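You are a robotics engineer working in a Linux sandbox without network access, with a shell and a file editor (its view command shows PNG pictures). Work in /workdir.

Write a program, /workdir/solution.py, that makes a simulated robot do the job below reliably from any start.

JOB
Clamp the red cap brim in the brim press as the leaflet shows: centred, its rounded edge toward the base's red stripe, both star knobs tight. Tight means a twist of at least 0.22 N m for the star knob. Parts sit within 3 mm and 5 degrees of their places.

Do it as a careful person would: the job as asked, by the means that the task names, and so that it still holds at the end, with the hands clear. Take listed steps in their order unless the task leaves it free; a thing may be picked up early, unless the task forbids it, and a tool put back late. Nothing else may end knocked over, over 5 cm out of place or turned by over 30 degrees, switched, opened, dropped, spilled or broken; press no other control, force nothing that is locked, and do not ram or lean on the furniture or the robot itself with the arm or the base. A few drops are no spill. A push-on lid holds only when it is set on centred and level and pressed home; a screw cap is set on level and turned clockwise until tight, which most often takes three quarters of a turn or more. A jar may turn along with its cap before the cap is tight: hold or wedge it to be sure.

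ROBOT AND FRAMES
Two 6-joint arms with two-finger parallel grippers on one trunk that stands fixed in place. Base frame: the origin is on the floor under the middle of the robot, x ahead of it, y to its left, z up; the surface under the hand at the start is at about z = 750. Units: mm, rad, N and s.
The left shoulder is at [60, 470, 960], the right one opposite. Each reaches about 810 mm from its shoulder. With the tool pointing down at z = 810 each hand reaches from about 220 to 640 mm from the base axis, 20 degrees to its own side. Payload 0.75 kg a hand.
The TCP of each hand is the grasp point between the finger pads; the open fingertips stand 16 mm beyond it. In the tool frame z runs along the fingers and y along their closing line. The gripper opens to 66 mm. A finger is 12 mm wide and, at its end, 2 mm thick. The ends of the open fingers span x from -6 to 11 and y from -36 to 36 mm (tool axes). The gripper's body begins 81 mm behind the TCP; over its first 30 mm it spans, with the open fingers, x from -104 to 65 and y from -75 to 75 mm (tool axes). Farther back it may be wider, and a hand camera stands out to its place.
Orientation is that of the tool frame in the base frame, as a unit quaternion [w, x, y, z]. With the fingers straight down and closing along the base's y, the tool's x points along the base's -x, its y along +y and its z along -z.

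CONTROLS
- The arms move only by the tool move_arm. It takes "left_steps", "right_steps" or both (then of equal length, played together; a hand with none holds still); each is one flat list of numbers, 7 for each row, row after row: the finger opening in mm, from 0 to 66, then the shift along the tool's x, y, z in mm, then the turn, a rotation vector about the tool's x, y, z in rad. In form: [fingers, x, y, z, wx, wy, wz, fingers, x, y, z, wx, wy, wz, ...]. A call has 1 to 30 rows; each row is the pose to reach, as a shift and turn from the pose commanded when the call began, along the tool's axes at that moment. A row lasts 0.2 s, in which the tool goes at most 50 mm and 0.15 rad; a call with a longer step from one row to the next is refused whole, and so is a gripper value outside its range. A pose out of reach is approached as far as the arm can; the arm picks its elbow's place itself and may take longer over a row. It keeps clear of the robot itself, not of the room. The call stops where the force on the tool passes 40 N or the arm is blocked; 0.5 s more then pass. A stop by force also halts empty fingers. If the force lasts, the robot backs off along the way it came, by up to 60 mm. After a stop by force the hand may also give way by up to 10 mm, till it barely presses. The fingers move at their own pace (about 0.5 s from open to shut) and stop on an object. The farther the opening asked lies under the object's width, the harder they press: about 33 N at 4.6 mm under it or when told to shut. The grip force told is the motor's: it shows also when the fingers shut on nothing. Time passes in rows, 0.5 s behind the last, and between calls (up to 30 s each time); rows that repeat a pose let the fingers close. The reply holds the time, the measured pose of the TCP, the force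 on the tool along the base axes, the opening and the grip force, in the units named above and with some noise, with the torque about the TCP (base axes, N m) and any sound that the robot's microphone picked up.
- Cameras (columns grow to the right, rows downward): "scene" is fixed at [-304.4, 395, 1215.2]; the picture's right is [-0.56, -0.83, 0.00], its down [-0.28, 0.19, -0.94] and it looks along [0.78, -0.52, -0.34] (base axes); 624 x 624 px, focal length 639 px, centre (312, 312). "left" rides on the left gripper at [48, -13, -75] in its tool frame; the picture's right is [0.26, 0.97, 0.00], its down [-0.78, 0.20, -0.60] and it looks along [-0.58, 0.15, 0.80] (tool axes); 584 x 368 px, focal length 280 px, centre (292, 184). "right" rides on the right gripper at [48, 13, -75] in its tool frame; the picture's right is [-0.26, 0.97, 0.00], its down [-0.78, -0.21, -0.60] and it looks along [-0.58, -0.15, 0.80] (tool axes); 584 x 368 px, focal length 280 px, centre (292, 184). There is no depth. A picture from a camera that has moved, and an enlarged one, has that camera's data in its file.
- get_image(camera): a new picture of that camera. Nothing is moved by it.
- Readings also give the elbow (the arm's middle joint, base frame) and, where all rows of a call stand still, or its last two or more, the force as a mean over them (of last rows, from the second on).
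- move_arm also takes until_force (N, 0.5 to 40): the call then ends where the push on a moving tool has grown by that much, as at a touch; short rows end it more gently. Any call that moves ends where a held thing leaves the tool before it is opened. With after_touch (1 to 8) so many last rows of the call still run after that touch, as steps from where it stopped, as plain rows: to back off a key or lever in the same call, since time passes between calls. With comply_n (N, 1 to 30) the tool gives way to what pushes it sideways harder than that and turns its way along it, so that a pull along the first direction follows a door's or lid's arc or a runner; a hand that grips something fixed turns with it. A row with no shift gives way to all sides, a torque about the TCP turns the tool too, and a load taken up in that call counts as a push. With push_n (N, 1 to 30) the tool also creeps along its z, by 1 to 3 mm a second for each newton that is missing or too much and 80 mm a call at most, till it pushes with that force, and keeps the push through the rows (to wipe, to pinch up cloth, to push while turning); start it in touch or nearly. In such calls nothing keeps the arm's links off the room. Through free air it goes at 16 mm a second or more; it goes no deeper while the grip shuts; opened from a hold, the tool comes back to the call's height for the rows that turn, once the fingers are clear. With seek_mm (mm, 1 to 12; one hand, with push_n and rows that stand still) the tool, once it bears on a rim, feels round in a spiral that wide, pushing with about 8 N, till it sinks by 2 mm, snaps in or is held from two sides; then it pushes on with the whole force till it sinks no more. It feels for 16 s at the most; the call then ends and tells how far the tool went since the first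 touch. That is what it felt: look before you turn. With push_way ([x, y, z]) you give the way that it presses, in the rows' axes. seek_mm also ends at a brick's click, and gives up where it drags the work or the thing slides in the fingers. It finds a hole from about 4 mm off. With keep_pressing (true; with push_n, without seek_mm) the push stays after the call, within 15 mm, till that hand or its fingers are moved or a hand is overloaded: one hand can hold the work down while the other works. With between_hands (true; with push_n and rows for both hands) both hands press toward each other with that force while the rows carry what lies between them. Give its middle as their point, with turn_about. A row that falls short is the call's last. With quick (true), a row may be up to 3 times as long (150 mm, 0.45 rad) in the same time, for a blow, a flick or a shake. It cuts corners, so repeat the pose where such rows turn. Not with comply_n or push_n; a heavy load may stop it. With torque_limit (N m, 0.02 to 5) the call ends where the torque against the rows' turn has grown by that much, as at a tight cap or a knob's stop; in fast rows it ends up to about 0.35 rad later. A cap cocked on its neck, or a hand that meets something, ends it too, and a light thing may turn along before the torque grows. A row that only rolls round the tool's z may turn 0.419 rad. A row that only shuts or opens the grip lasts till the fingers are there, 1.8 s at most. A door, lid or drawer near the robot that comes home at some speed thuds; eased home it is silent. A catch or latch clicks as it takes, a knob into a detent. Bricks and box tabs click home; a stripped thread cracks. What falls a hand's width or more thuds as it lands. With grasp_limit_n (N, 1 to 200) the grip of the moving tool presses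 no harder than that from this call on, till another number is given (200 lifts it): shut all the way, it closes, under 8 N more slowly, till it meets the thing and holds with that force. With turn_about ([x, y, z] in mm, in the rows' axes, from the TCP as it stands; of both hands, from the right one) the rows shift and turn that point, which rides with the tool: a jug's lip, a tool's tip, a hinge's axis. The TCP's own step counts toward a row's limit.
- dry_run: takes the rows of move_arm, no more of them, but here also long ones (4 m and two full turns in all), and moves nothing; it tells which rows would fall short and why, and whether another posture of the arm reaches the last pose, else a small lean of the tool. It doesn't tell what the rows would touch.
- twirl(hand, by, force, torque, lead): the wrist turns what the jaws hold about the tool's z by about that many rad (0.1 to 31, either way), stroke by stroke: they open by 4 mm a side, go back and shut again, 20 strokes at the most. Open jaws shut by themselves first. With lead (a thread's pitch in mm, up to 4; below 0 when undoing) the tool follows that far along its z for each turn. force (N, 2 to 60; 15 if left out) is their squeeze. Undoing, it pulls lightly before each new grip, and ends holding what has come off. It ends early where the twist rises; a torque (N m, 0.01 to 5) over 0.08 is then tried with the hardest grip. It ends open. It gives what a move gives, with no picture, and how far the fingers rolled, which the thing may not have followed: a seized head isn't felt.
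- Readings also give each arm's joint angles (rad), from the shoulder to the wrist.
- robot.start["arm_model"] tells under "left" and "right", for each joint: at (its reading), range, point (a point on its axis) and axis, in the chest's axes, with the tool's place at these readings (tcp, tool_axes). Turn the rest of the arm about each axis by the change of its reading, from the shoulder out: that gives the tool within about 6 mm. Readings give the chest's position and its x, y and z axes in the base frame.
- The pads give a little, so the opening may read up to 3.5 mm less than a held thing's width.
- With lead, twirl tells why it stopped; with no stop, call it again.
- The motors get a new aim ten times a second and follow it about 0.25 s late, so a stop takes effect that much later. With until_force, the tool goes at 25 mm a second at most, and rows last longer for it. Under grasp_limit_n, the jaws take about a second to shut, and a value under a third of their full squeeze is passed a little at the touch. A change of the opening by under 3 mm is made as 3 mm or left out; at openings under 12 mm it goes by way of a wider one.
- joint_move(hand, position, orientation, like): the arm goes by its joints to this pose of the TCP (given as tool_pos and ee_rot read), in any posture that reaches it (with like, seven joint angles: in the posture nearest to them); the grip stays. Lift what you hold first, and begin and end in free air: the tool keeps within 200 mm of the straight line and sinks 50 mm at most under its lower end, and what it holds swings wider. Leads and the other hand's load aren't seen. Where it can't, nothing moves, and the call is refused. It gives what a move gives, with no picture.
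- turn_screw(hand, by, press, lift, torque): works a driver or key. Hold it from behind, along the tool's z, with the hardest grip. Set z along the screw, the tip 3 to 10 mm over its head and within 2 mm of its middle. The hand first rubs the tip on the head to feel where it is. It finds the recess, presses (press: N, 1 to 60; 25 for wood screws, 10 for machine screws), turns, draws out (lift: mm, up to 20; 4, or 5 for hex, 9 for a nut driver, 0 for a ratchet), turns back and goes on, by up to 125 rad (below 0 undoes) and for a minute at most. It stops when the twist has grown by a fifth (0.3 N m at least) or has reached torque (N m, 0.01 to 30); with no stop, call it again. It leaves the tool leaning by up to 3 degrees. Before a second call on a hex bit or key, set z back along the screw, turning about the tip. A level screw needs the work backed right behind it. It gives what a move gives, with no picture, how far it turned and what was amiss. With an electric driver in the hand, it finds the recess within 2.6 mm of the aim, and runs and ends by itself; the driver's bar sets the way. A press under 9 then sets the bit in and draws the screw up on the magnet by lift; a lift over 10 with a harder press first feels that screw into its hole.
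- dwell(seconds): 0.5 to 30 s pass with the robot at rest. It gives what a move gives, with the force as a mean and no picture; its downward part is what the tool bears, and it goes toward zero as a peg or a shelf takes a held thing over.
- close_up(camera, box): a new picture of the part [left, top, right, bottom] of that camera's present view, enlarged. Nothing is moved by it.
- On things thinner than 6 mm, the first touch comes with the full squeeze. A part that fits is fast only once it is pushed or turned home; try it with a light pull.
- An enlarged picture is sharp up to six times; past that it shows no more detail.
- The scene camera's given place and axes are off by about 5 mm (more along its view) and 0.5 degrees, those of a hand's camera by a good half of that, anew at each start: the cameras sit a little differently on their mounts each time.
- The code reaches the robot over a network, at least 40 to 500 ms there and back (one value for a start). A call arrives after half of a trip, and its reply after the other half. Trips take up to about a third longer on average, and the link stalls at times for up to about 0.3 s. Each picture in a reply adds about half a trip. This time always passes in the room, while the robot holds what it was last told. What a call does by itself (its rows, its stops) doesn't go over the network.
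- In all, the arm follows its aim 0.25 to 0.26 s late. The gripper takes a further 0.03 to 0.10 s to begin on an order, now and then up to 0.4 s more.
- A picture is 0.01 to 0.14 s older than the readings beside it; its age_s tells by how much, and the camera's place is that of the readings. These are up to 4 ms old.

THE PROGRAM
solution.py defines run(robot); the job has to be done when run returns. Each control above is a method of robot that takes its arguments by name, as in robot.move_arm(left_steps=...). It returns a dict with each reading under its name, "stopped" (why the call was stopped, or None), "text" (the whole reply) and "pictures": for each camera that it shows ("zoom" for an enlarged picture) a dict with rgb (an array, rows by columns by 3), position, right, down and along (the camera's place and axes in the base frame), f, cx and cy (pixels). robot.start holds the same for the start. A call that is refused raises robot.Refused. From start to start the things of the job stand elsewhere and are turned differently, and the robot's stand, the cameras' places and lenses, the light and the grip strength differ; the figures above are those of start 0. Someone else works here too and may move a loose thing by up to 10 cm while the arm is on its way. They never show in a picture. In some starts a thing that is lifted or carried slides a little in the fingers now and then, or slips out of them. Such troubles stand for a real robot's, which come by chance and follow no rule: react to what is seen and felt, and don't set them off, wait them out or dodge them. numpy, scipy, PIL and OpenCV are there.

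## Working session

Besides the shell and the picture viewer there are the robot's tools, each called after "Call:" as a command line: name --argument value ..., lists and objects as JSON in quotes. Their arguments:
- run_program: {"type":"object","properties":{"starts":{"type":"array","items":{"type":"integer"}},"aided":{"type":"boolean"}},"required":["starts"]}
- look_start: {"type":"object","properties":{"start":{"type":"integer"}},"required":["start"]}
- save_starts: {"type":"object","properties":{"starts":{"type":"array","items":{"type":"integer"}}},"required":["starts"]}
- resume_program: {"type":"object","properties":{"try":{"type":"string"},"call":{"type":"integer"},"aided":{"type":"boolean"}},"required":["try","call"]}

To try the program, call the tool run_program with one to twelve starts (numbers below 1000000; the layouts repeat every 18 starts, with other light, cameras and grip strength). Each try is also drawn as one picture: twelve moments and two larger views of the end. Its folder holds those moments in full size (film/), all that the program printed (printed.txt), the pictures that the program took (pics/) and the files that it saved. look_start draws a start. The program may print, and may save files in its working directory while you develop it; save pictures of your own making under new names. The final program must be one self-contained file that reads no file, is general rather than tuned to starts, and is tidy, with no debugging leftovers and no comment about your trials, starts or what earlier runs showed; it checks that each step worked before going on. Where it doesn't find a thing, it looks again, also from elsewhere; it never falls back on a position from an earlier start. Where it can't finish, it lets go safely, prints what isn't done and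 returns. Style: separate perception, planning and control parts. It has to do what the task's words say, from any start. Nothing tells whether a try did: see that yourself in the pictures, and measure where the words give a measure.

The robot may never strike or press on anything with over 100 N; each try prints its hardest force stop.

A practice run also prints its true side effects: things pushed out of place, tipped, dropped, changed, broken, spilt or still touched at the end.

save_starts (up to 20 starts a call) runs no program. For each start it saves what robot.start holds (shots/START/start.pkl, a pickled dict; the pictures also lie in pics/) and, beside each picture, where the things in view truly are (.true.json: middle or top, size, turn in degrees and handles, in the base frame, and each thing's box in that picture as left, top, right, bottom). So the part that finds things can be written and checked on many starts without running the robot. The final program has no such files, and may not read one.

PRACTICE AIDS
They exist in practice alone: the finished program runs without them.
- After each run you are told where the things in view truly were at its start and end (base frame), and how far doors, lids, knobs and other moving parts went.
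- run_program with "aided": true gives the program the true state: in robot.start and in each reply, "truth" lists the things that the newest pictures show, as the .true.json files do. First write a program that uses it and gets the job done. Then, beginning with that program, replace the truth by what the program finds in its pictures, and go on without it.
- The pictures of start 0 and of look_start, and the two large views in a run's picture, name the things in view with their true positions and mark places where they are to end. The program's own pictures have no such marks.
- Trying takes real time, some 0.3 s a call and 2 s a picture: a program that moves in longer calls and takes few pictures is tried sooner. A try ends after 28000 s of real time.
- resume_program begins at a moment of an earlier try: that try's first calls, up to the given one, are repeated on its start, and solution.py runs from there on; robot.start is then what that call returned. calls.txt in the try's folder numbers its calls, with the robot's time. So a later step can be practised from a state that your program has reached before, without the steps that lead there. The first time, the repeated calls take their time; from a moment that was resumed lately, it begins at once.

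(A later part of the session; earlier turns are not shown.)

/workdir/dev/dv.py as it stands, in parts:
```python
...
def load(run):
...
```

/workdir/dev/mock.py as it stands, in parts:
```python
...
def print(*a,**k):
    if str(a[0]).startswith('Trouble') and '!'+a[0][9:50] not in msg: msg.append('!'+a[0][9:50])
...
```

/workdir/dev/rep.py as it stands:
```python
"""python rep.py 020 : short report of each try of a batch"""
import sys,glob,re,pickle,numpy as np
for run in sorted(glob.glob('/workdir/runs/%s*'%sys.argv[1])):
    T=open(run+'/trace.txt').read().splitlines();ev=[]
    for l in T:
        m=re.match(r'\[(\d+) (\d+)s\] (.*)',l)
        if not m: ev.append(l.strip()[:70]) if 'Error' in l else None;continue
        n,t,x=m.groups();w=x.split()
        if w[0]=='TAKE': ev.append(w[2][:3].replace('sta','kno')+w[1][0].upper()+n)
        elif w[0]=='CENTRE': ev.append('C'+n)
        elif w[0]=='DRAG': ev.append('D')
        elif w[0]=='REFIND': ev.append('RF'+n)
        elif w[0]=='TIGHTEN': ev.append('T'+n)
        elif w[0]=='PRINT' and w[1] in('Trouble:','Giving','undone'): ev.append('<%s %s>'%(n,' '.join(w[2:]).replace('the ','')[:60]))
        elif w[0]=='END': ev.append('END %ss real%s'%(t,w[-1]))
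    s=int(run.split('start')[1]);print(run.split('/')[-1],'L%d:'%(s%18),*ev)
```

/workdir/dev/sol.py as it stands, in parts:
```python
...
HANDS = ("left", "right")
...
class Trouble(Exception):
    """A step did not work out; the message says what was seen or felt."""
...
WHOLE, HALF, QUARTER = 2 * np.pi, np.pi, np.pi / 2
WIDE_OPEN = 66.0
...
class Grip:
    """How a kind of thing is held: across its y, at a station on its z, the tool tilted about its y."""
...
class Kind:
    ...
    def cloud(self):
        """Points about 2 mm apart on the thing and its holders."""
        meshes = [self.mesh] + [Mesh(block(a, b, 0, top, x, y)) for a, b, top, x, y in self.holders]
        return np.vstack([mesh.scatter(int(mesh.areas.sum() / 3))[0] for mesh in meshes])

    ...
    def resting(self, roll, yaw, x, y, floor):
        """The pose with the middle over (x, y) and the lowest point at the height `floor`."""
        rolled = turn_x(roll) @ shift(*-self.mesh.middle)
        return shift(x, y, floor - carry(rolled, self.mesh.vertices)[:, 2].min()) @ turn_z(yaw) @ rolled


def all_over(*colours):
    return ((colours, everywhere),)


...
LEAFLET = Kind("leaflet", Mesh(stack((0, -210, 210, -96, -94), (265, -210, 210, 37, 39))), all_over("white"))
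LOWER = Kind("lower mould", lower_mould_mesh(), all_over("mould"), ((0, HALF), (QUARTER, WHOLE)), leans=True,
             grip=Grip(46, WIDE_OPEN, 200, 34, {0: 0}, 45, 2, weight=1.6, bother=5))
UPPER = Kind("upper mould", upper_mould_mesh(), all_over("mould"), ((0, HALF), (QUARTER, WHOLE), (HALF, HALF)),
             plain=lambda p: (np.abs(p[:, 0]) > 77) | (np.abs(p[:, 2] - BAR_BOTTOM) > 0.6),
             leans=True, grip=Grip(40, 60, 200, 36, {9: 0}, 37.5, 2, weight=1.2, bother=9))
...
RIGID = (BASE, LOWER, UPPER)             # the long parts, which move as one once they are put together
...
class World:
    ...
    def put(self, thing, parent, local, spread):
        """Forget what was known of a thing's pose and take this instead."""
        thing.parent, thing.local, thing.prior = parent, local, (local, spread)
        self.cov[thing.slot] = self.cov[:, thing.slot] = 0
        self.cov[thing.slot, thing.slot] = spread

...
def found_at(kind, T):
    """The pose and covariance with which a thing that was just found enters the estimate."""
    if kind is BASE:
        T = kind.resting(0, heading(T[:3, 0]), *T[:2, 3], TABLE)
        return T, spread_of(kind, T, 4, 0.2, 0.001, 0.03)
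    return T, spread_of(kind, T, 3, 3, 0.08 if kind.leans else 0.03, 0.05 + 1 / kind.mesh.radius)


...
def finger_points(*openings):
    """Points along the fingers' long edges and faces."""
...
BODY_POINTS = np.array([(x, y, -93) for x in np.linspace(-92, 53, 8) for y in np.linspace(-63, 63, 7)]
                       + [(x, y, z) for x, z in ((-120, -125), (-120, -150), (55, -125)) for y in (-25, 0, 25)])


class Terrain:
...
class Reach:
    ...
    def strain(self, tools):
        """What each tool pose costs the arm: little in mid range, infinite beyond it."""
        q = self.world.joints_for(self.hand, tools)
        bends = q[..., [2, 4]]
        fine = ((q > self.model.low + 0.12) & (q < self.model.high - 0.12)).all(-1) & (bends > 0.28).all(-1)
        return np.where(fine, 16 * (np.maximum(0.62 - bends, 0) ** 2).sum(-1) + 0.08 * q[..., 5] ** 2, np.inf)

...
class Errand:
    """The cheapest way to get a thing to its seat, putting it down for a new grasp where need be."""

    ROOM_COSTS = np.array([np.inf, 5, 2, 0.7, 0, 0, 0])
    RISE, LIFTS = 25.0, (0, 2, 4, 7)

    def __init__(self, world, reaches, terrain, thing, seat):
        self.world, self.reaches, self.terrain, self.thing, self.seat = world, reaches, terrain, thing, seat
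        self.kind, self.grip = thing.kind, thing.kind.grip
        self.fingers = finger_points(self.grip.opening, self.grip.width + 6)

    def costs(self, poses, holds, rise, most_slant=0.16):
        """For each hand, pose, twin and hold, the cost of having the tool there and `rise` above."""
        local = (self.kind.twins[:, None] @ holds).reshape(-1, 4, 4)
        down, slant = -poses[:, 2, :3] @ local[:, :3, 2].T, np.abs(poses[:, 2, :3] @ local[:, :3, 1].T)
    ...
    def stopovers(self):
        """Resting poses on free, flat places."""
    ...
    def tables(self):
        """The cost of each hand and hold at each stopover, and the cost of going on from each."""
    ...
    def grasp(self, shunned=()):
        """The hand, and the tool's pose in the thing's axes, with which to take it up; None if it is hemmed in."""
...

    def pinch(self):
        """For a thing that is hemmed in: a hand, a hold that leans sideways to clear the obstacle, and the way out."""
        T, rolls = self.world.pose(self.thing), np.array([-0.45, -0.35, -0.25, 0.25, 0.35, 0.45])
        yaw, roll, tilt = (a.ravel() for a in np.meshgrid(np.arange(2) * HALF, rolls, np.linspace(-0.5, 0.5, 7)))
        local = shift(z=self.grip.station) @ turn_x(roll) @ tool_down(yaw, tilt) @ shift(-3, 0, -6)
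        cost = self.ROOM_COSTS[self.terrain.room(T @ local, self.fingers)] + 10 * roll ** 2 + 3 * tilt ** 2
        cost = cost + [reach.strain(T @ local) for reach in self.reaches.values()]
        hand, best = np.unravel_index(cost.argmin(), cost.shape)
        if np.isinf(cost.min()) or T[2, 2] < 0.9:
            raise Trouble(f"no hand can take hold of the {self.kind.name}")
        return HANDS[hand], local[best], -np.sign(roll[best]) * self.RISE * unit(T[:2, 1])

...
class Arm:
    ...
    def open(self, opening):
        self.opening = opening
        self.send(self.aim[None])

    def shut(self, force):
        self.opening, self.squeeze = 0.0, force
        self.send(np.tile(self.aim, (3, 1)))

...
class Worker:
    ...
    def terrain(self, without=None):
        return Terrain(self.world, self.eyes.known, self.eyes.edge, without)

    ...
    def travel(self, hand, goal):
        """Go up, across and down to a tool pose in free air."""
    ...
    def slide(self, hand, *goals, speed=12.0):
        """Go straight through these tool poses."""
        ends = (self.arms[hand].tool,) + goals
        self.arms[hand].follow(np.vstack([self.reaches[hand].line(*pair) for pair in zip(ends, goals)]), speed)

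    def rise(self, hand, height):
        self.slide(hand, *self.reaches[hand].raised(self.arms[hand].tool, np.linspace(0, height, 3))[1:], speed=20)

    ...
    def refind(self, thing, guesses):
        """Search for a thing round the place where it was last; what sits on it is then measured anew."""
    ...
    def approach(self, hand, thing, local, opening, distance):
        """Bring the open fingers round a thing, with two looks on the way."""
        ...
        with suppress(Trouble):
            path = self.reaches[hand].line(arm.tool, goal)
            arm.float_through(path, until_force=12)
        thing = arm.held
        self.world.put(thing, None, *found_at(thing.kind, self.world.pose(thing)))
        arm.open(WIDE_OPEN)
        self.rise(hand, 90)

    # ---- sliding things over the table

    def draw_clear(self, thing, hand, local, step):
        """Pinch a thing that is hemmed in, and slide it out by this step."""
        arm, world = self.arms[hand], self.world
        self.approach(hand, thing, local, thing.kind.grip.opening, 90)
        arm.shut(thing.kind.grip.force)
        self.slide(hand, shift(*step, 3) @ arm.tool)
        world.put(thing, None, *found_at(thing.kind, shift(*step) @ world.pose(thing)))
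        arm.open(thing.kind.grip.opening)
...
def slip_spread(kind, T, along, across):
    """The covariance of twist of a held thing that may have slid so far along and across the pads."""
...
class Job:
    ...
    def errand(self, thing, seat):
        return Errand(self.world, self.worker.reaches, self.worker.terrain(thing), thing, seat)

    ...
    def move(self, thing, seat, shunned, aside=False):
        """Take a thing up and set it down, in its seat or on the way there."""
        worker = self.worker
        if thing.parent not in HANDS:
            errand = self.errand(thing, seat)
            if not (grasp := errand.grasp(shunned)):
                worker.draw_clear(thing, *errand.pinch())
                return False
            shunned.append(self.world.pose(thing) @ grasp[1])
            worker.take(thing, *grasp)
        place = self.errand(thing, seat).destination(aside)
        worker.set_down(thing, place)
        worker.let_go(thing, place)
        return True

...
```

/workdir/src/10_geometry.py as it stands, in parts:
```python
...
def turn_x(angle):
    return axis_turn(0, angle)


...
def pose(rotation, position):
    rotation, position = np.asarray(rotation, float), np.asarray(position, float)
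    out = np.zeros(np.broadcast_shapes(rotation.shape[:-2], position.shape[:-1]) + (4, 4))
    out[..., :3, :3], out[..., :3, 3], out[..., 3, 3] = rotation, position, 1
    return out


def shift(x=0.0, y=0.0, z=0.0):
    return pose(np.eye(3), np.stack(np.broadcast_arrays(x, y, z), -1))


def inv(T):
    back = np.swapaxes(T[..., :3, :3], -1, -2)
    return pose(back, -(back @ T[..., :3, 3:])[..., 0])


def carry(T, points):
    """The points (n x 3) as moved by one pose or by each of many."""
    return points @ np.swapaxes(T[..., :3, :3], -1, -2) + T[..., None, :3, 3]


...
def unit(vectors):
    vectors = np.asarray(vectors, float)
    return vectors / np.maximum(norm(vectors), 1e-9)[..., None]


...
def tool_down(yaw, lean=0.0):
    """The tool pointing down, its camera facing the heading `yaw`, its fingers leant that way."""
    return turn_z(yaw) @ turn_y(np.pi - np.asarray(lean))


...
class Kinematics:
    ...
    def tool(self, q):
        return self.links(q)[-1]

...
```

```bash
cd /workdir && for b in 021 022 023 024 025 026; do python dev/rep.py $b | sed -E 's/ (RF|T|C|mou.|lef.|rig.|kno.|low.|bri.|sle.|upp.|was.)[0-9]+//g; s/ D//g; s/END.*//' | cut -c1-260; done
```

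```text
021_start55 L1: <424 ['sleeve', 'star knob']> 
021_start56 L2: <322 star knob catches on its way down.> <552 []> 
021_start57 L3: <184 sleeve catches on its way down.> <494 []> 
021_start58 L4: <70 up: star knob is nowhere to be seen> <71 ['lower mould', 'brim', 'sleeve', 'sleeve', 'upper mould', '> 
021_start59 L5: <54 press base is not where it should be.> <255 press base is not where it should be.> <285 upper mould catches on its way down.> <302 press base is not where it should be.> <332 upper mould catches on its way down.> <353 press base is not wher
021_start60 L6: <144 sleeve catches on its way down.> <151 press base is not where it should be.> <225 washer is not where it should be.> <258 washer is nowhere to be seen.> <269 washer is not where it should be.> <301 washer is nowhere to be seen.> <322 washe
022_start60 L6: 
023_start61 L7: <250 right arm finds no clear way.> <262 fingers came to rest 5 mm from their place at washer.> <276 right arm was stopped: stopped in row 14 (right hand): held > <344 washer is nowhere to be seen.> <410 washer is nowhere to be seen.> <476 wash
023_start62 L8: <156 lower mould catches on its way down.> <182 lower mould catches on its way down.> <297 no hand can bring washer to its place.> <302 no hand can bring washer to its place.> <306 no hand can bring washer to its place.> <310 no hand can bring 
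023_start63 L9: <79 up: star knob is nowhere to be seen> <80 ['lower mould', 'brim', 'sleeve', 'sleeve', 'upper mould', '> 
023_start64 L10: <97 left arm was stopped: stopped in row 24 (left hand): held th> <100 brim is not where it should be.> <150 brim is nowhere to be seen.> <201 brim is nowhere to be seen.> <253 brim is nowhere to be seen.> <307 brim is nowhere to be seen.> <36
023_start65 L11: <71 left arm was stopped: stopped in row 13 (left hand): arm was> <264 fingers came to rest 5 mm from their place at upper mould.> <374 fingers came to rest 5 mm from their place at upper mould.> <410 upper mould is not where it should be.> <4
023_start66 L12: <432 []> 
024_start67 L13: <181 washer is not where it should be.> <407 []> 
024_start68 L14: <446 []> 
024_start69 L15: <77 press base is not where it should be.> <87 press base is not where it should be.> <97 press base is not where it should be.> <97 up: press base would not go to its place> <101 ['lower mould', 'brim', 'sleeve', 'sleeve', 'upper mould', '> 
024_start70 L16: <63 left arm was stopped: stopped in row 23 (left hand): held th> <153 fingers came to rest 6 mm from their place at sleeve.> <247 washer cannot be set down as it is held.> <248 washer cannot be set down as it is held.> <249 washer cannot be s
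024_start71 L17: <423 []> 
024_start72 L0: <414 []> 
025_start76 L4: <82 up: star knob is nowhere to be seen> <83 ['lower mould', 'brim', 'sleeve', 'sleeve', 'upper mould', '> 
025_start77 L5: <47 way leads out of left arm's reach.> <520 []> 
025_start78 L6: <417 []> 
025_start79 L7: <532 []> 
025_start80 L8: <500 []> 
025_start81 L9: <420 []> 
025_start82 L10: <521 []> 
026_start73 L1: <143 fingers came to rest 42 mm from their place at sleeve.> <158 press base is not where it should be.> <232 sleeve is not seen in fingers.> <235 press base is not where it should be.> <648 []> 
026_start74 L2: <67 left arm was stopped: stopped in row 1 (left hand): held thi> <82 left arm was stopped: stopped in row 8 (left hand): held thi> <100 left arm was stopped: stopped in row 11 (left hand): held th> <393 star knob is not where it should be.> <4
026_start83 L11: <47 left arm was stopped: stopped in row 15 (left hand): held th> <490 []> 
026_start84 L12: <63 left arm was stopped: stopped in row 6 (left hand): held thi> <95 fingers came to rest 10 mm from their place at lower mould.> <105 fingers came to rest 10 mm from their place at lower mould.> <115 fingers came to rest 10 mm from their pla
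026_start87 L15: <163 no hand can bring upper mould to its place.> <168 no hand can bring upper mould to its place.> <173 no hand can bring upper mould to its place.> <173 up: upper mould would not go to its place> <175 ['upper mould', 'washer', 'washer', 'sta
026_start88 L16: <340 press base is not where it should be.> <468 []> 
026_start94 L4: <393 []> 
```

```bash
cd /workdir/dev && python - <<'E'
import pickle,numpy as np
np.set_printoptions(precision=1,suppress=True,linewidth=200)
for run,i in (('028_start115',115),('028_start122',206),('027_start105',153),('027_start93',132)):
    log=pickle.load(open('../runs/'+run+'/log.pkl','rb'))
    print(run)
    for j in range(i-3,i+2):
        n,a,r=log[j][:3];h='left' if 'left hand' in log[i][2]['stopped'] else 'right'
        s=a.get(h+'_steps');print(' ',j,n,r.get('clock'),r.get(h+'_tool_pos'),r.get(h+'_opening'),r.get(h+'_finger_force'),{k:v for k,v in a.items() if 'steps' not in k},s and np.reshape(s,(-1,7))[:5,1:4].round().tolist(),[ (k,v) for k,v in r.items() if 'sound' in k])
E
```

```text
028_start115
  112 move_arm 252.4 [383.7, 299.5, 790.9] 45.5 32.7 {'grasp_limit_n': 200} [[0.0, 0.0, 0.0], [0.0, 0.0, 0.0], [0.0, 0.0, 0.0]] []
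  113 move_arm 254.2 [382.7, 298.6, 840.9] 45.5 33.4 {'grasp_limit_n': 200} [[-0.0, 3.0, -3.0], [-1.0, 9.0, -15.0], [-2.0, 9.0, -29.0], [-2.0, 9.0, -43.0], [-2.0, 9.0, -57.0]] []
  114 get_image None None None None {'camera': 'left'} None []
  115 move_arm 256.6 [383.5, 294.6, 890.8] 0.0 25.9 {'grasp_limit_n': 200} [[-0.0, -0.0, -12.0], [-2.0, 1.0, -49.0], [-16.0, 10.0, -55.0], [-45.0, 32.0, -57.0], [-78.0, 50.0, -58.0]] []
  116 move_arm 257.8 [383.5, 295.1, 891.7] 0.0 26.1 {'grasp_limit_n': 200} [[-0.0, 1.0, -1.0], [-0.0, 3.0, -6.0], [-1.0, 4.0, -7.0]] []
028_start122
  203 move_arm 434.6 [469.4, -294.6, 805.5] 39.5 33.2 {'grasp_limit_n': 200} [[0.0, 0.0, 0.0], [0.0, 0.0, 0.0], [0.0, 0.0, 0.0]] []
  204 move_arm 436.4 [469.1, -293.8, 854.4] 39.5 33.6 {'grasp_limit_n': 200} [[-2.0, 1.0, -4.0], [-8.0, 5.0, -17.0], [-8.0, 7.0, -32.0], [-7.0, 8.0, -46.0], [-7.0, 9.0, -61.0]] []
  205 get_image None None None None {'camera': 'right'} None []
  206 move_arm 439.0 [468.2, -292.5, 918.1] 0.0 25.2 {'grasp_limit_n': 200} [[-0.0, 1.0, -10.0], [0.0, 5.0, -47.0], [1.0, 6.0, -64.0], [-1.0, 22.0, -63.0], [-1.0, 37.0, -63.0]] []
  207 move_arm 440.3 [468.6, -292.3, 918.9] 0.0 25.6 {'grasp_limit_n': 200} [[-1.0, 0.0, -2.0], [-2.0, 2.0, -8.0], [-3.0, 2.0, -10.0]] []
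027_start105
  150 move_arm 356.6 [507.9, -94.1, 764.0] 18.8 32.6 {'grasp_limit_n': 200} [[0.0, 0.0, 0.0], [0.0, 0.0, 0.0], [0.0, 0.0, 0.0]] []
  151 move_arm 358.4 [507.4, -94.7, 811.8] 18.8 33.0 {'grasp_limit_n': 200} [[3.0, 0.0, -3.0], [11.0, 1.0, -14.0], [19.0, 1.0, -24.0], [26.0, 1.0, -35.0], [34.0, 1.0, -45.0]] []
  152 get_image None None None None {'camera': 'right'} None []
  153 move_arm 362.1 [498.9, -95.2, 935.5] 0.0 26.2 {'grasp_limit_n': 200} [[9.0, 3.0, -7.0], [32.0, 3.0, -39.0], [55.0, 4.0, -70.0], [78.0, 4.0, -102.0], [79.0, -6.0, -98.0]] []
  154 move_arm 363.4 [499.4, -95.0, 937.9] 0.0 25.7 {'grasp_limit_n': 200} [[2.0, 1.0, -2.0], [8.0, 3.0, -9.0], [10.0, 4.0, -12.0]] []
027_start93
  129 get_image None None None None {'camera': 'left'} None []
  130 move_arm 317.7 [526.5, 359.4, 813.1] 66.0 0.0 {'grasp_limit_n': 200} [[3.0, 2.0, 0.0], [4.0, 1.0, 9.0], [4.0, 1.0, 19.0], [4.0, 0.0, 28.0], [3.0, -0.0, 38.0]] []
  131 move_arm 319.6 [526.6, 359.4, 812.7] 57.9 7.1 {'grasp_limit_n': 5} [[0.0, 0.0, 0.0], [0.0, 0.0, 0.0], [0.0, 0.0, 0.0]] []
  132 move_arm 322.4 [527.2, 359.7, 863.5] 37.6 0.0 {'grasp_limit_n': 5} [[-1.0, 2.0, -4.0], [-2.0, 8.0, -17.0], [-1.0, 8.0, -32.0], [-0.0, 8.0, -46.0], [1.0, 8.0, -61.0]] []
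  133 move_arm 324.5 [528.7, 359.7, 948.6] 5.5 0.0 {'grasp_limit_n': 5} [[-0.0, 2.0, -5.0], [-1.0, 8.0, -21.0], [-0.0, 8.0, -38.0], [1.0, 7.0, -56.0], [2.0, 7.0, -73.0]] []
```

```bash
cd /workdir && python - <<'E'
import sys;sys.path.insert(0,'/workdir/dev');from ed import *
sub('50','''for y in (-25, 0, 25)])
''','''for y in (-25, 0, 25)]
                       + [(0, y, z) for y in (-45, 45) for z in (-130, -170, -210)])
''')
sub('50','''    def pinch(self):''','''    def effort(self, tools, fingers):
        """For each hand, the cost of having the tool at these poses."""
        room = self.terrain.room(tools.reshape(-1, 4, 4), fingers).reshape(tools.shape[:-2])
        return np.array([np.maximum(reach.strain(tools), reach.strain(shift(z=self.RISE) @ tools))
                         for reach in self.reaches.values()]) + self.ROOM_COSTS[room]

    def rollover(self):
        """For a mould that has fallen over: a hand, a hold, the opening, and the pose from which it tips back."""
        T = self.world.pose(self.thing)
        roll = np.copysign(HALF if T[2, 2] < -0.7 else QUARTER, T[2, 1])
        section = carry(turn_x(roll), self.kind.cloud[np.abs(self.kind.cloud[:, 0]) < 6])
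        (_, left, _), (_, right, top) = section.min(0), section.max(0)
        yaw, tilt = (a.ravel() for a in np.meshgrid((0, HALF), np.linspace(-0.5, 0.5, 5)))
        holds = turn_x(-roll) @ shift(0, (left + right) / 2, top) @ tool_down(yaw, tilt) @ shift(-3, 0, -6)
        opening = min(right - left + 36, WIDE_OPEN)
        tipped = self.kind.twins @ self.kind.resting(roll - np.copysign(self.TIP, roll), 0, 0, 0, np.c_[[1, 7, 18]])
        poses = self.stopovers[:, None, None] @ tipped
        cost = self.effort(poses[..., None, :, :] @ holds, finger_points(opening))
        cost += np.minimum(self.tables[1], 100)[:, None, None, None] + tipped[..., 2, 3, None]
        cost = cost.reshape(len(HANDS), -1, len(holds)) + self.effort(T @ holds, finger_points(opening))[:, None]
        if self.kind not in RIGID or np.isinf(cost.min(initial=np.inf)):
            raise Trouble(f"no hand can turn the {self.kind.name} upright")
        hand, place, hold = np.unravel_index((cost + 3 * tilt ** 2).argmin(), cost.shape)
        return HANDS[hand], holds[hold], opening, poses.reshape(-1, 4, 4)[place]

    def pinch(self):''')
cut('50','''        cost = self.ROOM_COSTS[self.terrain.room(T @ local, self.fingers)] + 10''','''        return HANDS[hand], local[best], -np''','''        cost = self.effort(T @ local, self.fingers) + 10 * roll ** 2 + 3 * tilt ** 2
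        hand, best = np.unravel_index(cost.argmin(), cost.shape)
        if np.isinf(cost.min()):
            raise Trouble(f"no hand can take hold of the {self.kind.name}")
''')
sub('50','''    RISE, LIFTS = 25.0, (0, 2, 4, 7)
''','''    RISE, LIFTS = 25.0, (0, 2, 4, 7)
    TIP = 1.15              # rad by which a mould is rolled to pass its balance
''')
sub('65','''    # ---- sliding things over the table
''','''    def roll_over(self, thing, hand, local, opening, tipped):
        """Take a mould that has fallen over, set it on an edge past its balance, and let it tip."""
        arm, world = self.arms[hand], self.world
        self.approach(hand, thing, local, opening, 90)
        T = inv(arm.tool) @ world.pose(thing)
        arm.shut(thing.kind.grip.force)
        world.put(thing, hand, T, slip_spread(thing.kind, T, 0.8, 0.6))
        self.rise(hand, 50)
        self.travel(hand, shift(z=25) @ tipped @ inv(T))
        self.slide(hand, tipped @ inv(T))
        world.put(thing, None, *found_at(thing.kind, tipped))
        arm.open(opening)
        self.slide(hand, shift(*-30 * unit(arm.tool[:2, 2]), 5) @ arm.tool, speed=30)
        self.rise(hand, 80)
        self.refind(thing, [])

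    # ---- sliding things over the table
''')
sub('70','''            if not (grasp := errand.grasp(shunned)):
                worker.draw_clear(thing, *errand.pinch())
                return False
''','''            if not (grasp := errand.grasp(shunned)):
                if self.world.pose(thing)[2, 2] > 0.9 or thing.kind not in RIGID:
                    worker.draw_clear(thing, *errand.pinch())
                else:
                    worker.roll_over(thing, *errand.rollover())
                return False
''')
sub('50','if self.kind not in RIGID or np.isinf(cost.min(initial=np.inf)):','if np.isinf(cost.min(initial=np.inf)):')
sub('25','''all_over("mould"), ((0, HALF), (QUARTER, WHOLE)), leans=True,
             grip=Grip(46''','''all_over("mould"), ((0, HALF), (QUARTER, WHOLE), (HALF, HALF)),
             leans=True, grip=Grip(46''')
E
sed -n 1,110p src/10_geometry.py; ls runs/028_start115/ck_*; ls runs/028_start122/ck_*
```

```text
# ======================================================================================
# Geometry: rigid motions
# ======================================================================================

def rot(vector):
    """Rotation matrices of rotation vectors."""
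    return Rotation.from_rotvec(np.array(vector, float)).as_matrix()


def rotvec(matrix):
    """Rotation vectors of rotation matrices."""
    return Rotation.from_matrix(np.array(matrix)).as_rotvec()


def axis_turn(axis, angle):
    """Poses turned by these angles about coordinate axis 0, 1 or 2."""
    angle = np.asarray(angle, float)
    i, j = (axis + 1) % 3, (axis + 2) % 3
    out = np.zeros(angle.shape + (4, 4))
    out[..., axis, axis] = out[..., 3, 3] = 1
    out[..., i, i] = out[..., j, j] = np.cos(angle)
    out[..., j, i] = np.sin(angle)
    out[..., i, j] = -out[..., j, i]
    return out


def turn_x(angle):
    return axis_turn(0, angle)


def turn_y(angle):
    return axis_turn(1, angle)


def turn_z(angle):
    return axis_turn(2, angle)


def pose(rotation, position):
    rotation, position = np.asarray(rotation, float), np.asarray(position, float)
    out = np.zeros(np.broadcast_shapes(rotation.shape[:-2], position.shape[:-1]) + (4, 4))
    out[..., :3, :3], out[..., :3, 3], out[..., 3, 3] = rotation, position, 1
    return out


def shift(x=0.0, y=0.0, z=0.0):
    return pose(np.eye(3), np.stack(np.broadcast_arrays(x, y, z), -1))


def inv(T):
    back = np.swapaxes(T[..., :3, :3], -1, -2)
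    return pose(back, -(back @ T[..., :3, 3:])[..., 0])


def carry(T, points):
    """The points (n x 3) as moved by one pose or by each of many."""
    return points @ np.swapaxes(T[..., :3, :3], -1, -2) + T[..., None, :3, 3]


def nudge(twist):
    twist = np.asarray(twist, float)
    return pose(rot(twist[..., 3:]), twist[..., :3])


def offset(A, B):
    """The twist, in A's axes, that takes pose A to pose B."""
    step = inv(A) @ B
    return np.concatenate([step[..., :3, 3], rotvec(step[..., :3, :3])], -1)


def adjoint(T):
    """Maps a twist in T's own axes to one in its parent's."""
    out = np.kron(np.eye(2), T[:3, :3])
    out[:3, 3:] = np.cross(T[:3, 3], T[:3, :3].T).T
    return out


def square_up(matrix):
    """The rotation nearest to a matrix of rounded numbers."""
    u, _, vt = np.linalg.svd(np.asarray(matrix, float))
    return u @ vt


def norm(vectors):
    return np.linalg.norm(vectors, axis=-1)


def unit(vectors):
    vectors = np.asarray(vectors, float)
    return vectors / np.maximum(norm(vectors), 1e-9)[..., None]


def wrap(angle):
    return (angle + np.pi) % (2 * np.pi) - np.pi


def heading(vector):
    return np.arctan2(vector[..., 1], vector[..., 0])


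def tool_down(yaw, lean=0.0):
    """The tool pointing down, its camera facing the heading `yaw`, its fingers leant that way."""
    return turn_z(yaw) @ turn_y(np.pi - np.asarray(lean))


# ======================================================================================
# Geometry: the arms as their motors read them
# ======================================================================================

runs/028_start115/ck_106_filllower.pkl
runs/028_start115/ck_39_place_base.pkl
runs/028_start122/ck_108_filllower.pkl
runs/028_start122/ck_140_fillbrim.pkl
runs/028_start122/ck_160_fillsleeve.pkl
runs/028_start122/ck_177_fillsleeve.pkl
runs/028_start122/ck_197_fillupper.pkl
runs/028_start122/ck_250_fillwasher.pkl
runs/028_start122/ck_266_fillwasher.pkl
runs/028_start122/ck_281_fillstar.pkl
runs/028_start122/ck_386_fillstar.pkl
runs/028_start122/ck_40_place_base.pkl
```

```bash
cd /workdir && python build.py && wc -l src/*.py && cat build.py && cat src/70_job.py
```

```text
    43 src/00_head.py
   187 src/10_geometry.py
   131 src/20_shapes.py
   122 src/25_kinds.py
    51 src/28_colour.py
   369 src/30_vision.py
   200 src/35_world.py
   382 src/40_eyes.py
   424 src/50_planning.py
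   140 src/60_control.py
   471 src/65_skills.py
   256 src/70_job.py
  2776 total
import glob,sys
def text(): return ''.join(open(f).read() for f in sorted(glob.glob('/workdir/src/[0-9]*.py'))).rstrip()+'\n'
if __name__=='__main__':
    t=text();open('/workdir/dev/sol.py','w').write(t)
    if len(sys.argv)>1:
        tail='' if sys.argv[1]=='final' else '\n\n'+''.join(open('/workdir/dev/'+a+'.py').read() for a in sys.argv[1:])
        open('/workdir/solution.py','w').write(t+tail)


# ======================================================================================
# The job
# ======================================================================================

class Job:
    """The leaflet's steps."""

    def __init__(self, robot):
        self.worker = Worker(robot)
        self.world, self.eyes = self.worker.world, self.worker.eyes
        studs = (STUD_X, -STUD_X)
        bar = PLATE_TOP + SLEEVE_LENGTH + BAR_TOP - BAR_BOTTOM
        self.seats = ([Seat(LOWER, shift(z=PLATE_TOP), 4.5), Seat(BRIM, shift(z=28.9), 3)]
                      + [Seat(SLEEVE, shift(x, 0, PLATE_TOP), STUD_TOP - PLATE_TOP, 3) for x in studs]
                      + [Seat(UPPER, shift(z=bar - BAR_TOP), STUD_TOP - PLATE_TOP - SLEEVE_LENGTH, 2)]
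                      + [Seat(WASHER, shift(x, 0, bar), STUD_TOP - bar, 4) for x in studs]
                      + [Seat(KNOB, shift(x, 0, bar + WASHER_THICKNESS), 8, 6) for x in studs])
        self.base_placed_at = None

    @property
    def base(self):
        return self.world.all(BASE)[0]

    def seats_for(self, kind):
        return [seat for seat in self.seats if seat.kind is kind]

    def errand(self, thing, seat):
        return Errand(self.world, self.worker.reaches, self.worker.terrain(thing), thing, seat)

    # ---- trouble

    def attempt(self, step, subject, tries):
        """Repeat a step until it reports success, setting things right after each trouble."""
        troubles = [None]
        for _ in range(tries):
            try:
                if troubles[-1]:
                    self.recover(troubles[-1], subject)
                if step():
                    return
                troubles.append(None)
            except Trouble as trouble:
                print(f"Trouble: {trouble}.")
                troubles.append(trouble)
                if [str(earlier) for earlier in troubles[-3:]] == [str(trouble)] * 3:
                    break
        raise Trouble(f"the {subject.kind.name} would not go to its place")

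    def recover(self, trouble, thing):
        """Get the hand clear, and see where the thing is now."""
        worker = self.worker
        lost = thing.parent in HANDS and not worker.feel(thing)
        worker.back_off(thing.kind.grip.opening if thing.kind.grip else BasePlanner.OPENING)
        if isinstance(trouble, Lost):
            thing, lost = trouble.thing, True
        if lost or (thing.parent not in HANDS and not worker.look_at(thing, 2)):
            ways = {KNOB: shift(z=[1, 7]), WASHER: [shift(), *turn_z(np.arange(6)) @ shift(z=7) @ turn_x(0.55)]}
            seats = [self.base.local @ seat.local @ way for seat in self.seats_for(thing.kind)
                     for way in ways.get(thing.kind, [shift()])]
            last = self.world.pose(thing)
            worker.refind(thing, [last] + seats)
            if norm(thing.kind.middle_at(thing.local) - thing.kind.middle_at(last)) < 3:   # only hard to see
                thing.plainness = max(thing.plainness - 0.25, 0.5)

    # ---- checks

    def offset(self, thing, seat):
        """The twist from a seat to a thing."""
        twists = offset(self.base.local @ seat.local, self.world.pose(thing) @ thing.kind.twins)
        return twists[norm(twists[:, 3:]).argmin()]

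    def miss(self, thing, seat):
        """How far a thing lies from its seat, as a share of what is put up with."""
        miss = self.offset(thing, seat)
        print("   miss", thing.kind.name, miss[:3].round(1), np.degrees(miss[3:]).round(1))
        turn = norm(miss[3:]) / 0.07 if thing.kind.grip.spins < 3 else norm(miss[3:5]) / 0.25
        across, up = (4, {KNOB: 12, SLEEVE: 8}.get(thing.kind, 4)) if seat.on_stud else (2.5, 2.5)
        return max(norm(miss[:2]) / across, miss[2] / up, -miss[2] / 5, turn)

    def sits(self, thing, seat, share=1.0):
        """Whether a thing sits in its seat; the brim and doubtful cases are measured from two more sides."""
        miss = self.miss(thing, seat)
        if miss < 3 and (thing.kind is BRIM or miss > 0.8 * share):
            if thing.kind is BRIM and miss < 1.5:   # on the mould, it can only have slid and turned
                local = seat.local @ nudge(self.offset(thing, seat) * (1, 1, 0, 0, 0, 1))
                self.world.put(thing, self.base, local, spread_of(BRIM, local, 1.5, 0.3, 0.01, 0.02))
            else:
                self.world.loosen(thing, spread_of(thing.kind, thing.local, 1.5, 1.5, 0.02, 0.02))
            if not self.worker.look_at(thing, 2):
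                raise Lost(thing)
            miss = self.miss(thing, seat)
        return miss < share

    def check_brim(self, slack):
        """The brim lies loose: centre it if it has crept sideways, and uncover it if it has to be laid anew."""
        brim, upper, washer = (self.seats_for(kind)[0] for kind in (BRIM, UPPER, WASHER))
        brim.done, rounds = upper.done, itertools.count()

        def step():
            brim.done = self.sits(brim.thing, brim, 1.1 if upper.done else 0.9) or washer.done
            along, aside = self.offset(brim.thing, brim)[:2]
            if next(rounds) > 2 or not slack < abs(aside) < 8 or abs(along) > 8:
                return True
            if grasp := self.errand(brim.thing, brim).grasp():
                self.worker.centre(*grasp, brim, aside)
            return not grasp

        try:
            self.attempt(step, brim.thing, 6)
        except Trouble:
            self.worker.back_off(WIDE_OPEN)
        if not brim.done and upper.done:
            upper.done = False
            self.attempt(lambda: self.move(upper.thing, upper, [], aside=True), upper.thing, 4)

    # ---- the steps

    def survey(self):
        """Look over the table, then over the boards and what lies round them, then for what is still missing."""
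        worker, eyes = self.worker, self.eyes
        worker.begin()
        views = [eyes.look("scene")]
        points = np.mgrid[170:760:25, -480:500:25, TABLE + 10:TABLE + 11].reshape(3, -1).T

        def near(x, y, along, across):
            return np.exp(-((points[:, 0] - x) / along) ** 2 - ((points[:, 1] - y) / across) ** 2)

        for width in (260, 500):
            for hand, y in zip(HANDS, (200, -200)):
                views += worker.tour(hand, points, near(430, y, width, width), 4)
            if eyes.find_landmarks(views):
                break
        else:
            raise Trouble("the two boards are nowhere to be seen")
        boards, between = [eyes.home(BRIM), eyes.home(KNOB)], eyes.home(BASE)
        for hand in reversed(HANDS):
            own = min(boards, key=lambda place: norm(place - worker.reaches[hand].shoulder))
            views += worker.tour(hand, points, 2 * near(*own[:2], 190, 130) + near(*between[:2], 190, 100), 4)
        eyes.find_all(views)
        for kind in (BASE, LOWER, BRIM, UPPER, SLEEVE, WASHER, KNOB):
            while self.world.missing(kind):
                views = worker.find(kind, views)
        for seat in self.seats:
            seat.parent = self.base
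            seat.thing = self.world.all(seat.kind)[self.seats_for(seat.kind).index(seat)]

    def place_base(self):
        """Slide the base to where upright tools reach its studs."""
        worker, base, fees = self.worker, self.base, iter(1.5 * 1.4 ** np.arange(12))

        def step():
            drag = BasePlanner(self.world, worker.reaches, worker.terrain(base), self.seats).next_drag(base, next(fees))
            return drag is None or worker.drag(base, *drag)

        self.attempt(step, base, 12)
        self.base_placed_at = base.local

    def move(self, thing, seat, shunned, aside=False):
        """Take a thing up and set it down, in its seat or on the way there."""
        worker = self.worker
        if thing.parent not in HANDS:
            errand = self.errand(thing, seat)
            if not (grasp := errand.grasp(shunned)):
                if self.world.pose(thing)[2, 2] > 0.9 or thing.kind not in RIGID:
                    worker.draw_clear(thing, *errand.pinch())
                else:
                    worker.roll_over(thing, *errand.rollover())
                return False
            shunned.append(self.world.pose(thing) @ grasp[1])
            worker.take(thing, *grasp)
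        place = self.errand(thing, seat).destination(aside)
        worker.set_down(thing, place)
        worker.let_go(thing, place)
        return True

    def fill(self, seat):
        """Bring a thing to its seat and see that it sits there."""
        thing, shunned, held = seat.thing, [], []

        def step():
            held.append(thing.parent in HANDS)
            if seat.kind is LOWER and norm(offset(self.base_placed_at, self.base.local)[:3]) > 20:
                if held[-1]:
                    self.move(thing, seat, shunned, aside=True)
                self.place_base()
                return False
            share = 0.7 if thing.kind is BRIM and len(held) < 4 else 1
            if not held[-1] and self.sits(thing, seat, share):
                return True
            self.move(thing, seat, shunned, aside=held[-2:] == [True, True])
            return self.sits(thing, seat, share)

        self.attempt(step, thing, 14)
        if thing.parent is not seat.parent:
            local = inv(self.base.local) @ self.world.pose(thing)
            self.world.put(thing, self.base, local, spread_of(thing.kind, local, 1, 1, 0.02, 0.02))

    def screw_on(self, seat):
        self.fill(seat)
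        if seat is self.seats[-1]:
            self.check_brim(1.3)
        self.attempt(lambda: self.worker.tighten(seat) if self.miss(seat.thing, seat) < 2 else self.fill(seat),
                     seat.thing, 5)

    def inspect(self):
        """Look the finished press over; a step counts as done only if its thing still sits."""
        for seat in self.seats:
            self.world.loosen(seat.thing, spread_of(seat.kind, seat.thing.local, 1, 0.5, 0.01, 0.01))
        self.worker.look_at(self.base, 3)
        for seat in self.seats:
            seat.done = self.miss(seat.thing, seat) < 1.2

    def work(self):
        self.survey()
        self.place_base()
        for _ in range(2 * len(self.seats)):
            seat = next((seat for seat in self.seats if not seat.done), None)
            if seat is None:
                self.check_brim(2.2)
                return self.inspect()
            if seat.kind is KNOB:
                self.screw_on(seat)
            else:
                self.fill(seat)
            seat.done = True
            if seat in (self.seats_for(SLEEVE)[-1], self.seats_for(UPPER)[0]):
                self.check_brim(1.3)

    def leave(self):
        """Put down what is still held and take the hands away."""
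        worker = self.worker
        for seat in self.seats:
            with suppress(Trouble):
                if seat.thing and worker.feel(seat.thing):
                    self.move(seat.thing, seat, [], aside=True)
            with suppress(Trouble):
                if seat.thing and worker.feel(seat.thing):
                    worker.drop_off(seat.thing.parent)
        for _ in range(2):
            with suppress(Trouble):
                worker.back_off(WIDE_OPEN)
            with suppress(Trouble):
                worker.park()


def run(robot):
    job = Job(robot)
    try:
        job.work()
    except (Trouble, ValueError) as trouble:
        print(f"Giving up: {trouble}.")
    job.leave()
    undone = [seat.kind.name for seat in job.seats if not seat.done]
    print("Not done: " + ", ".join(undone) + "." if undone else "The brim is clamped.")
```

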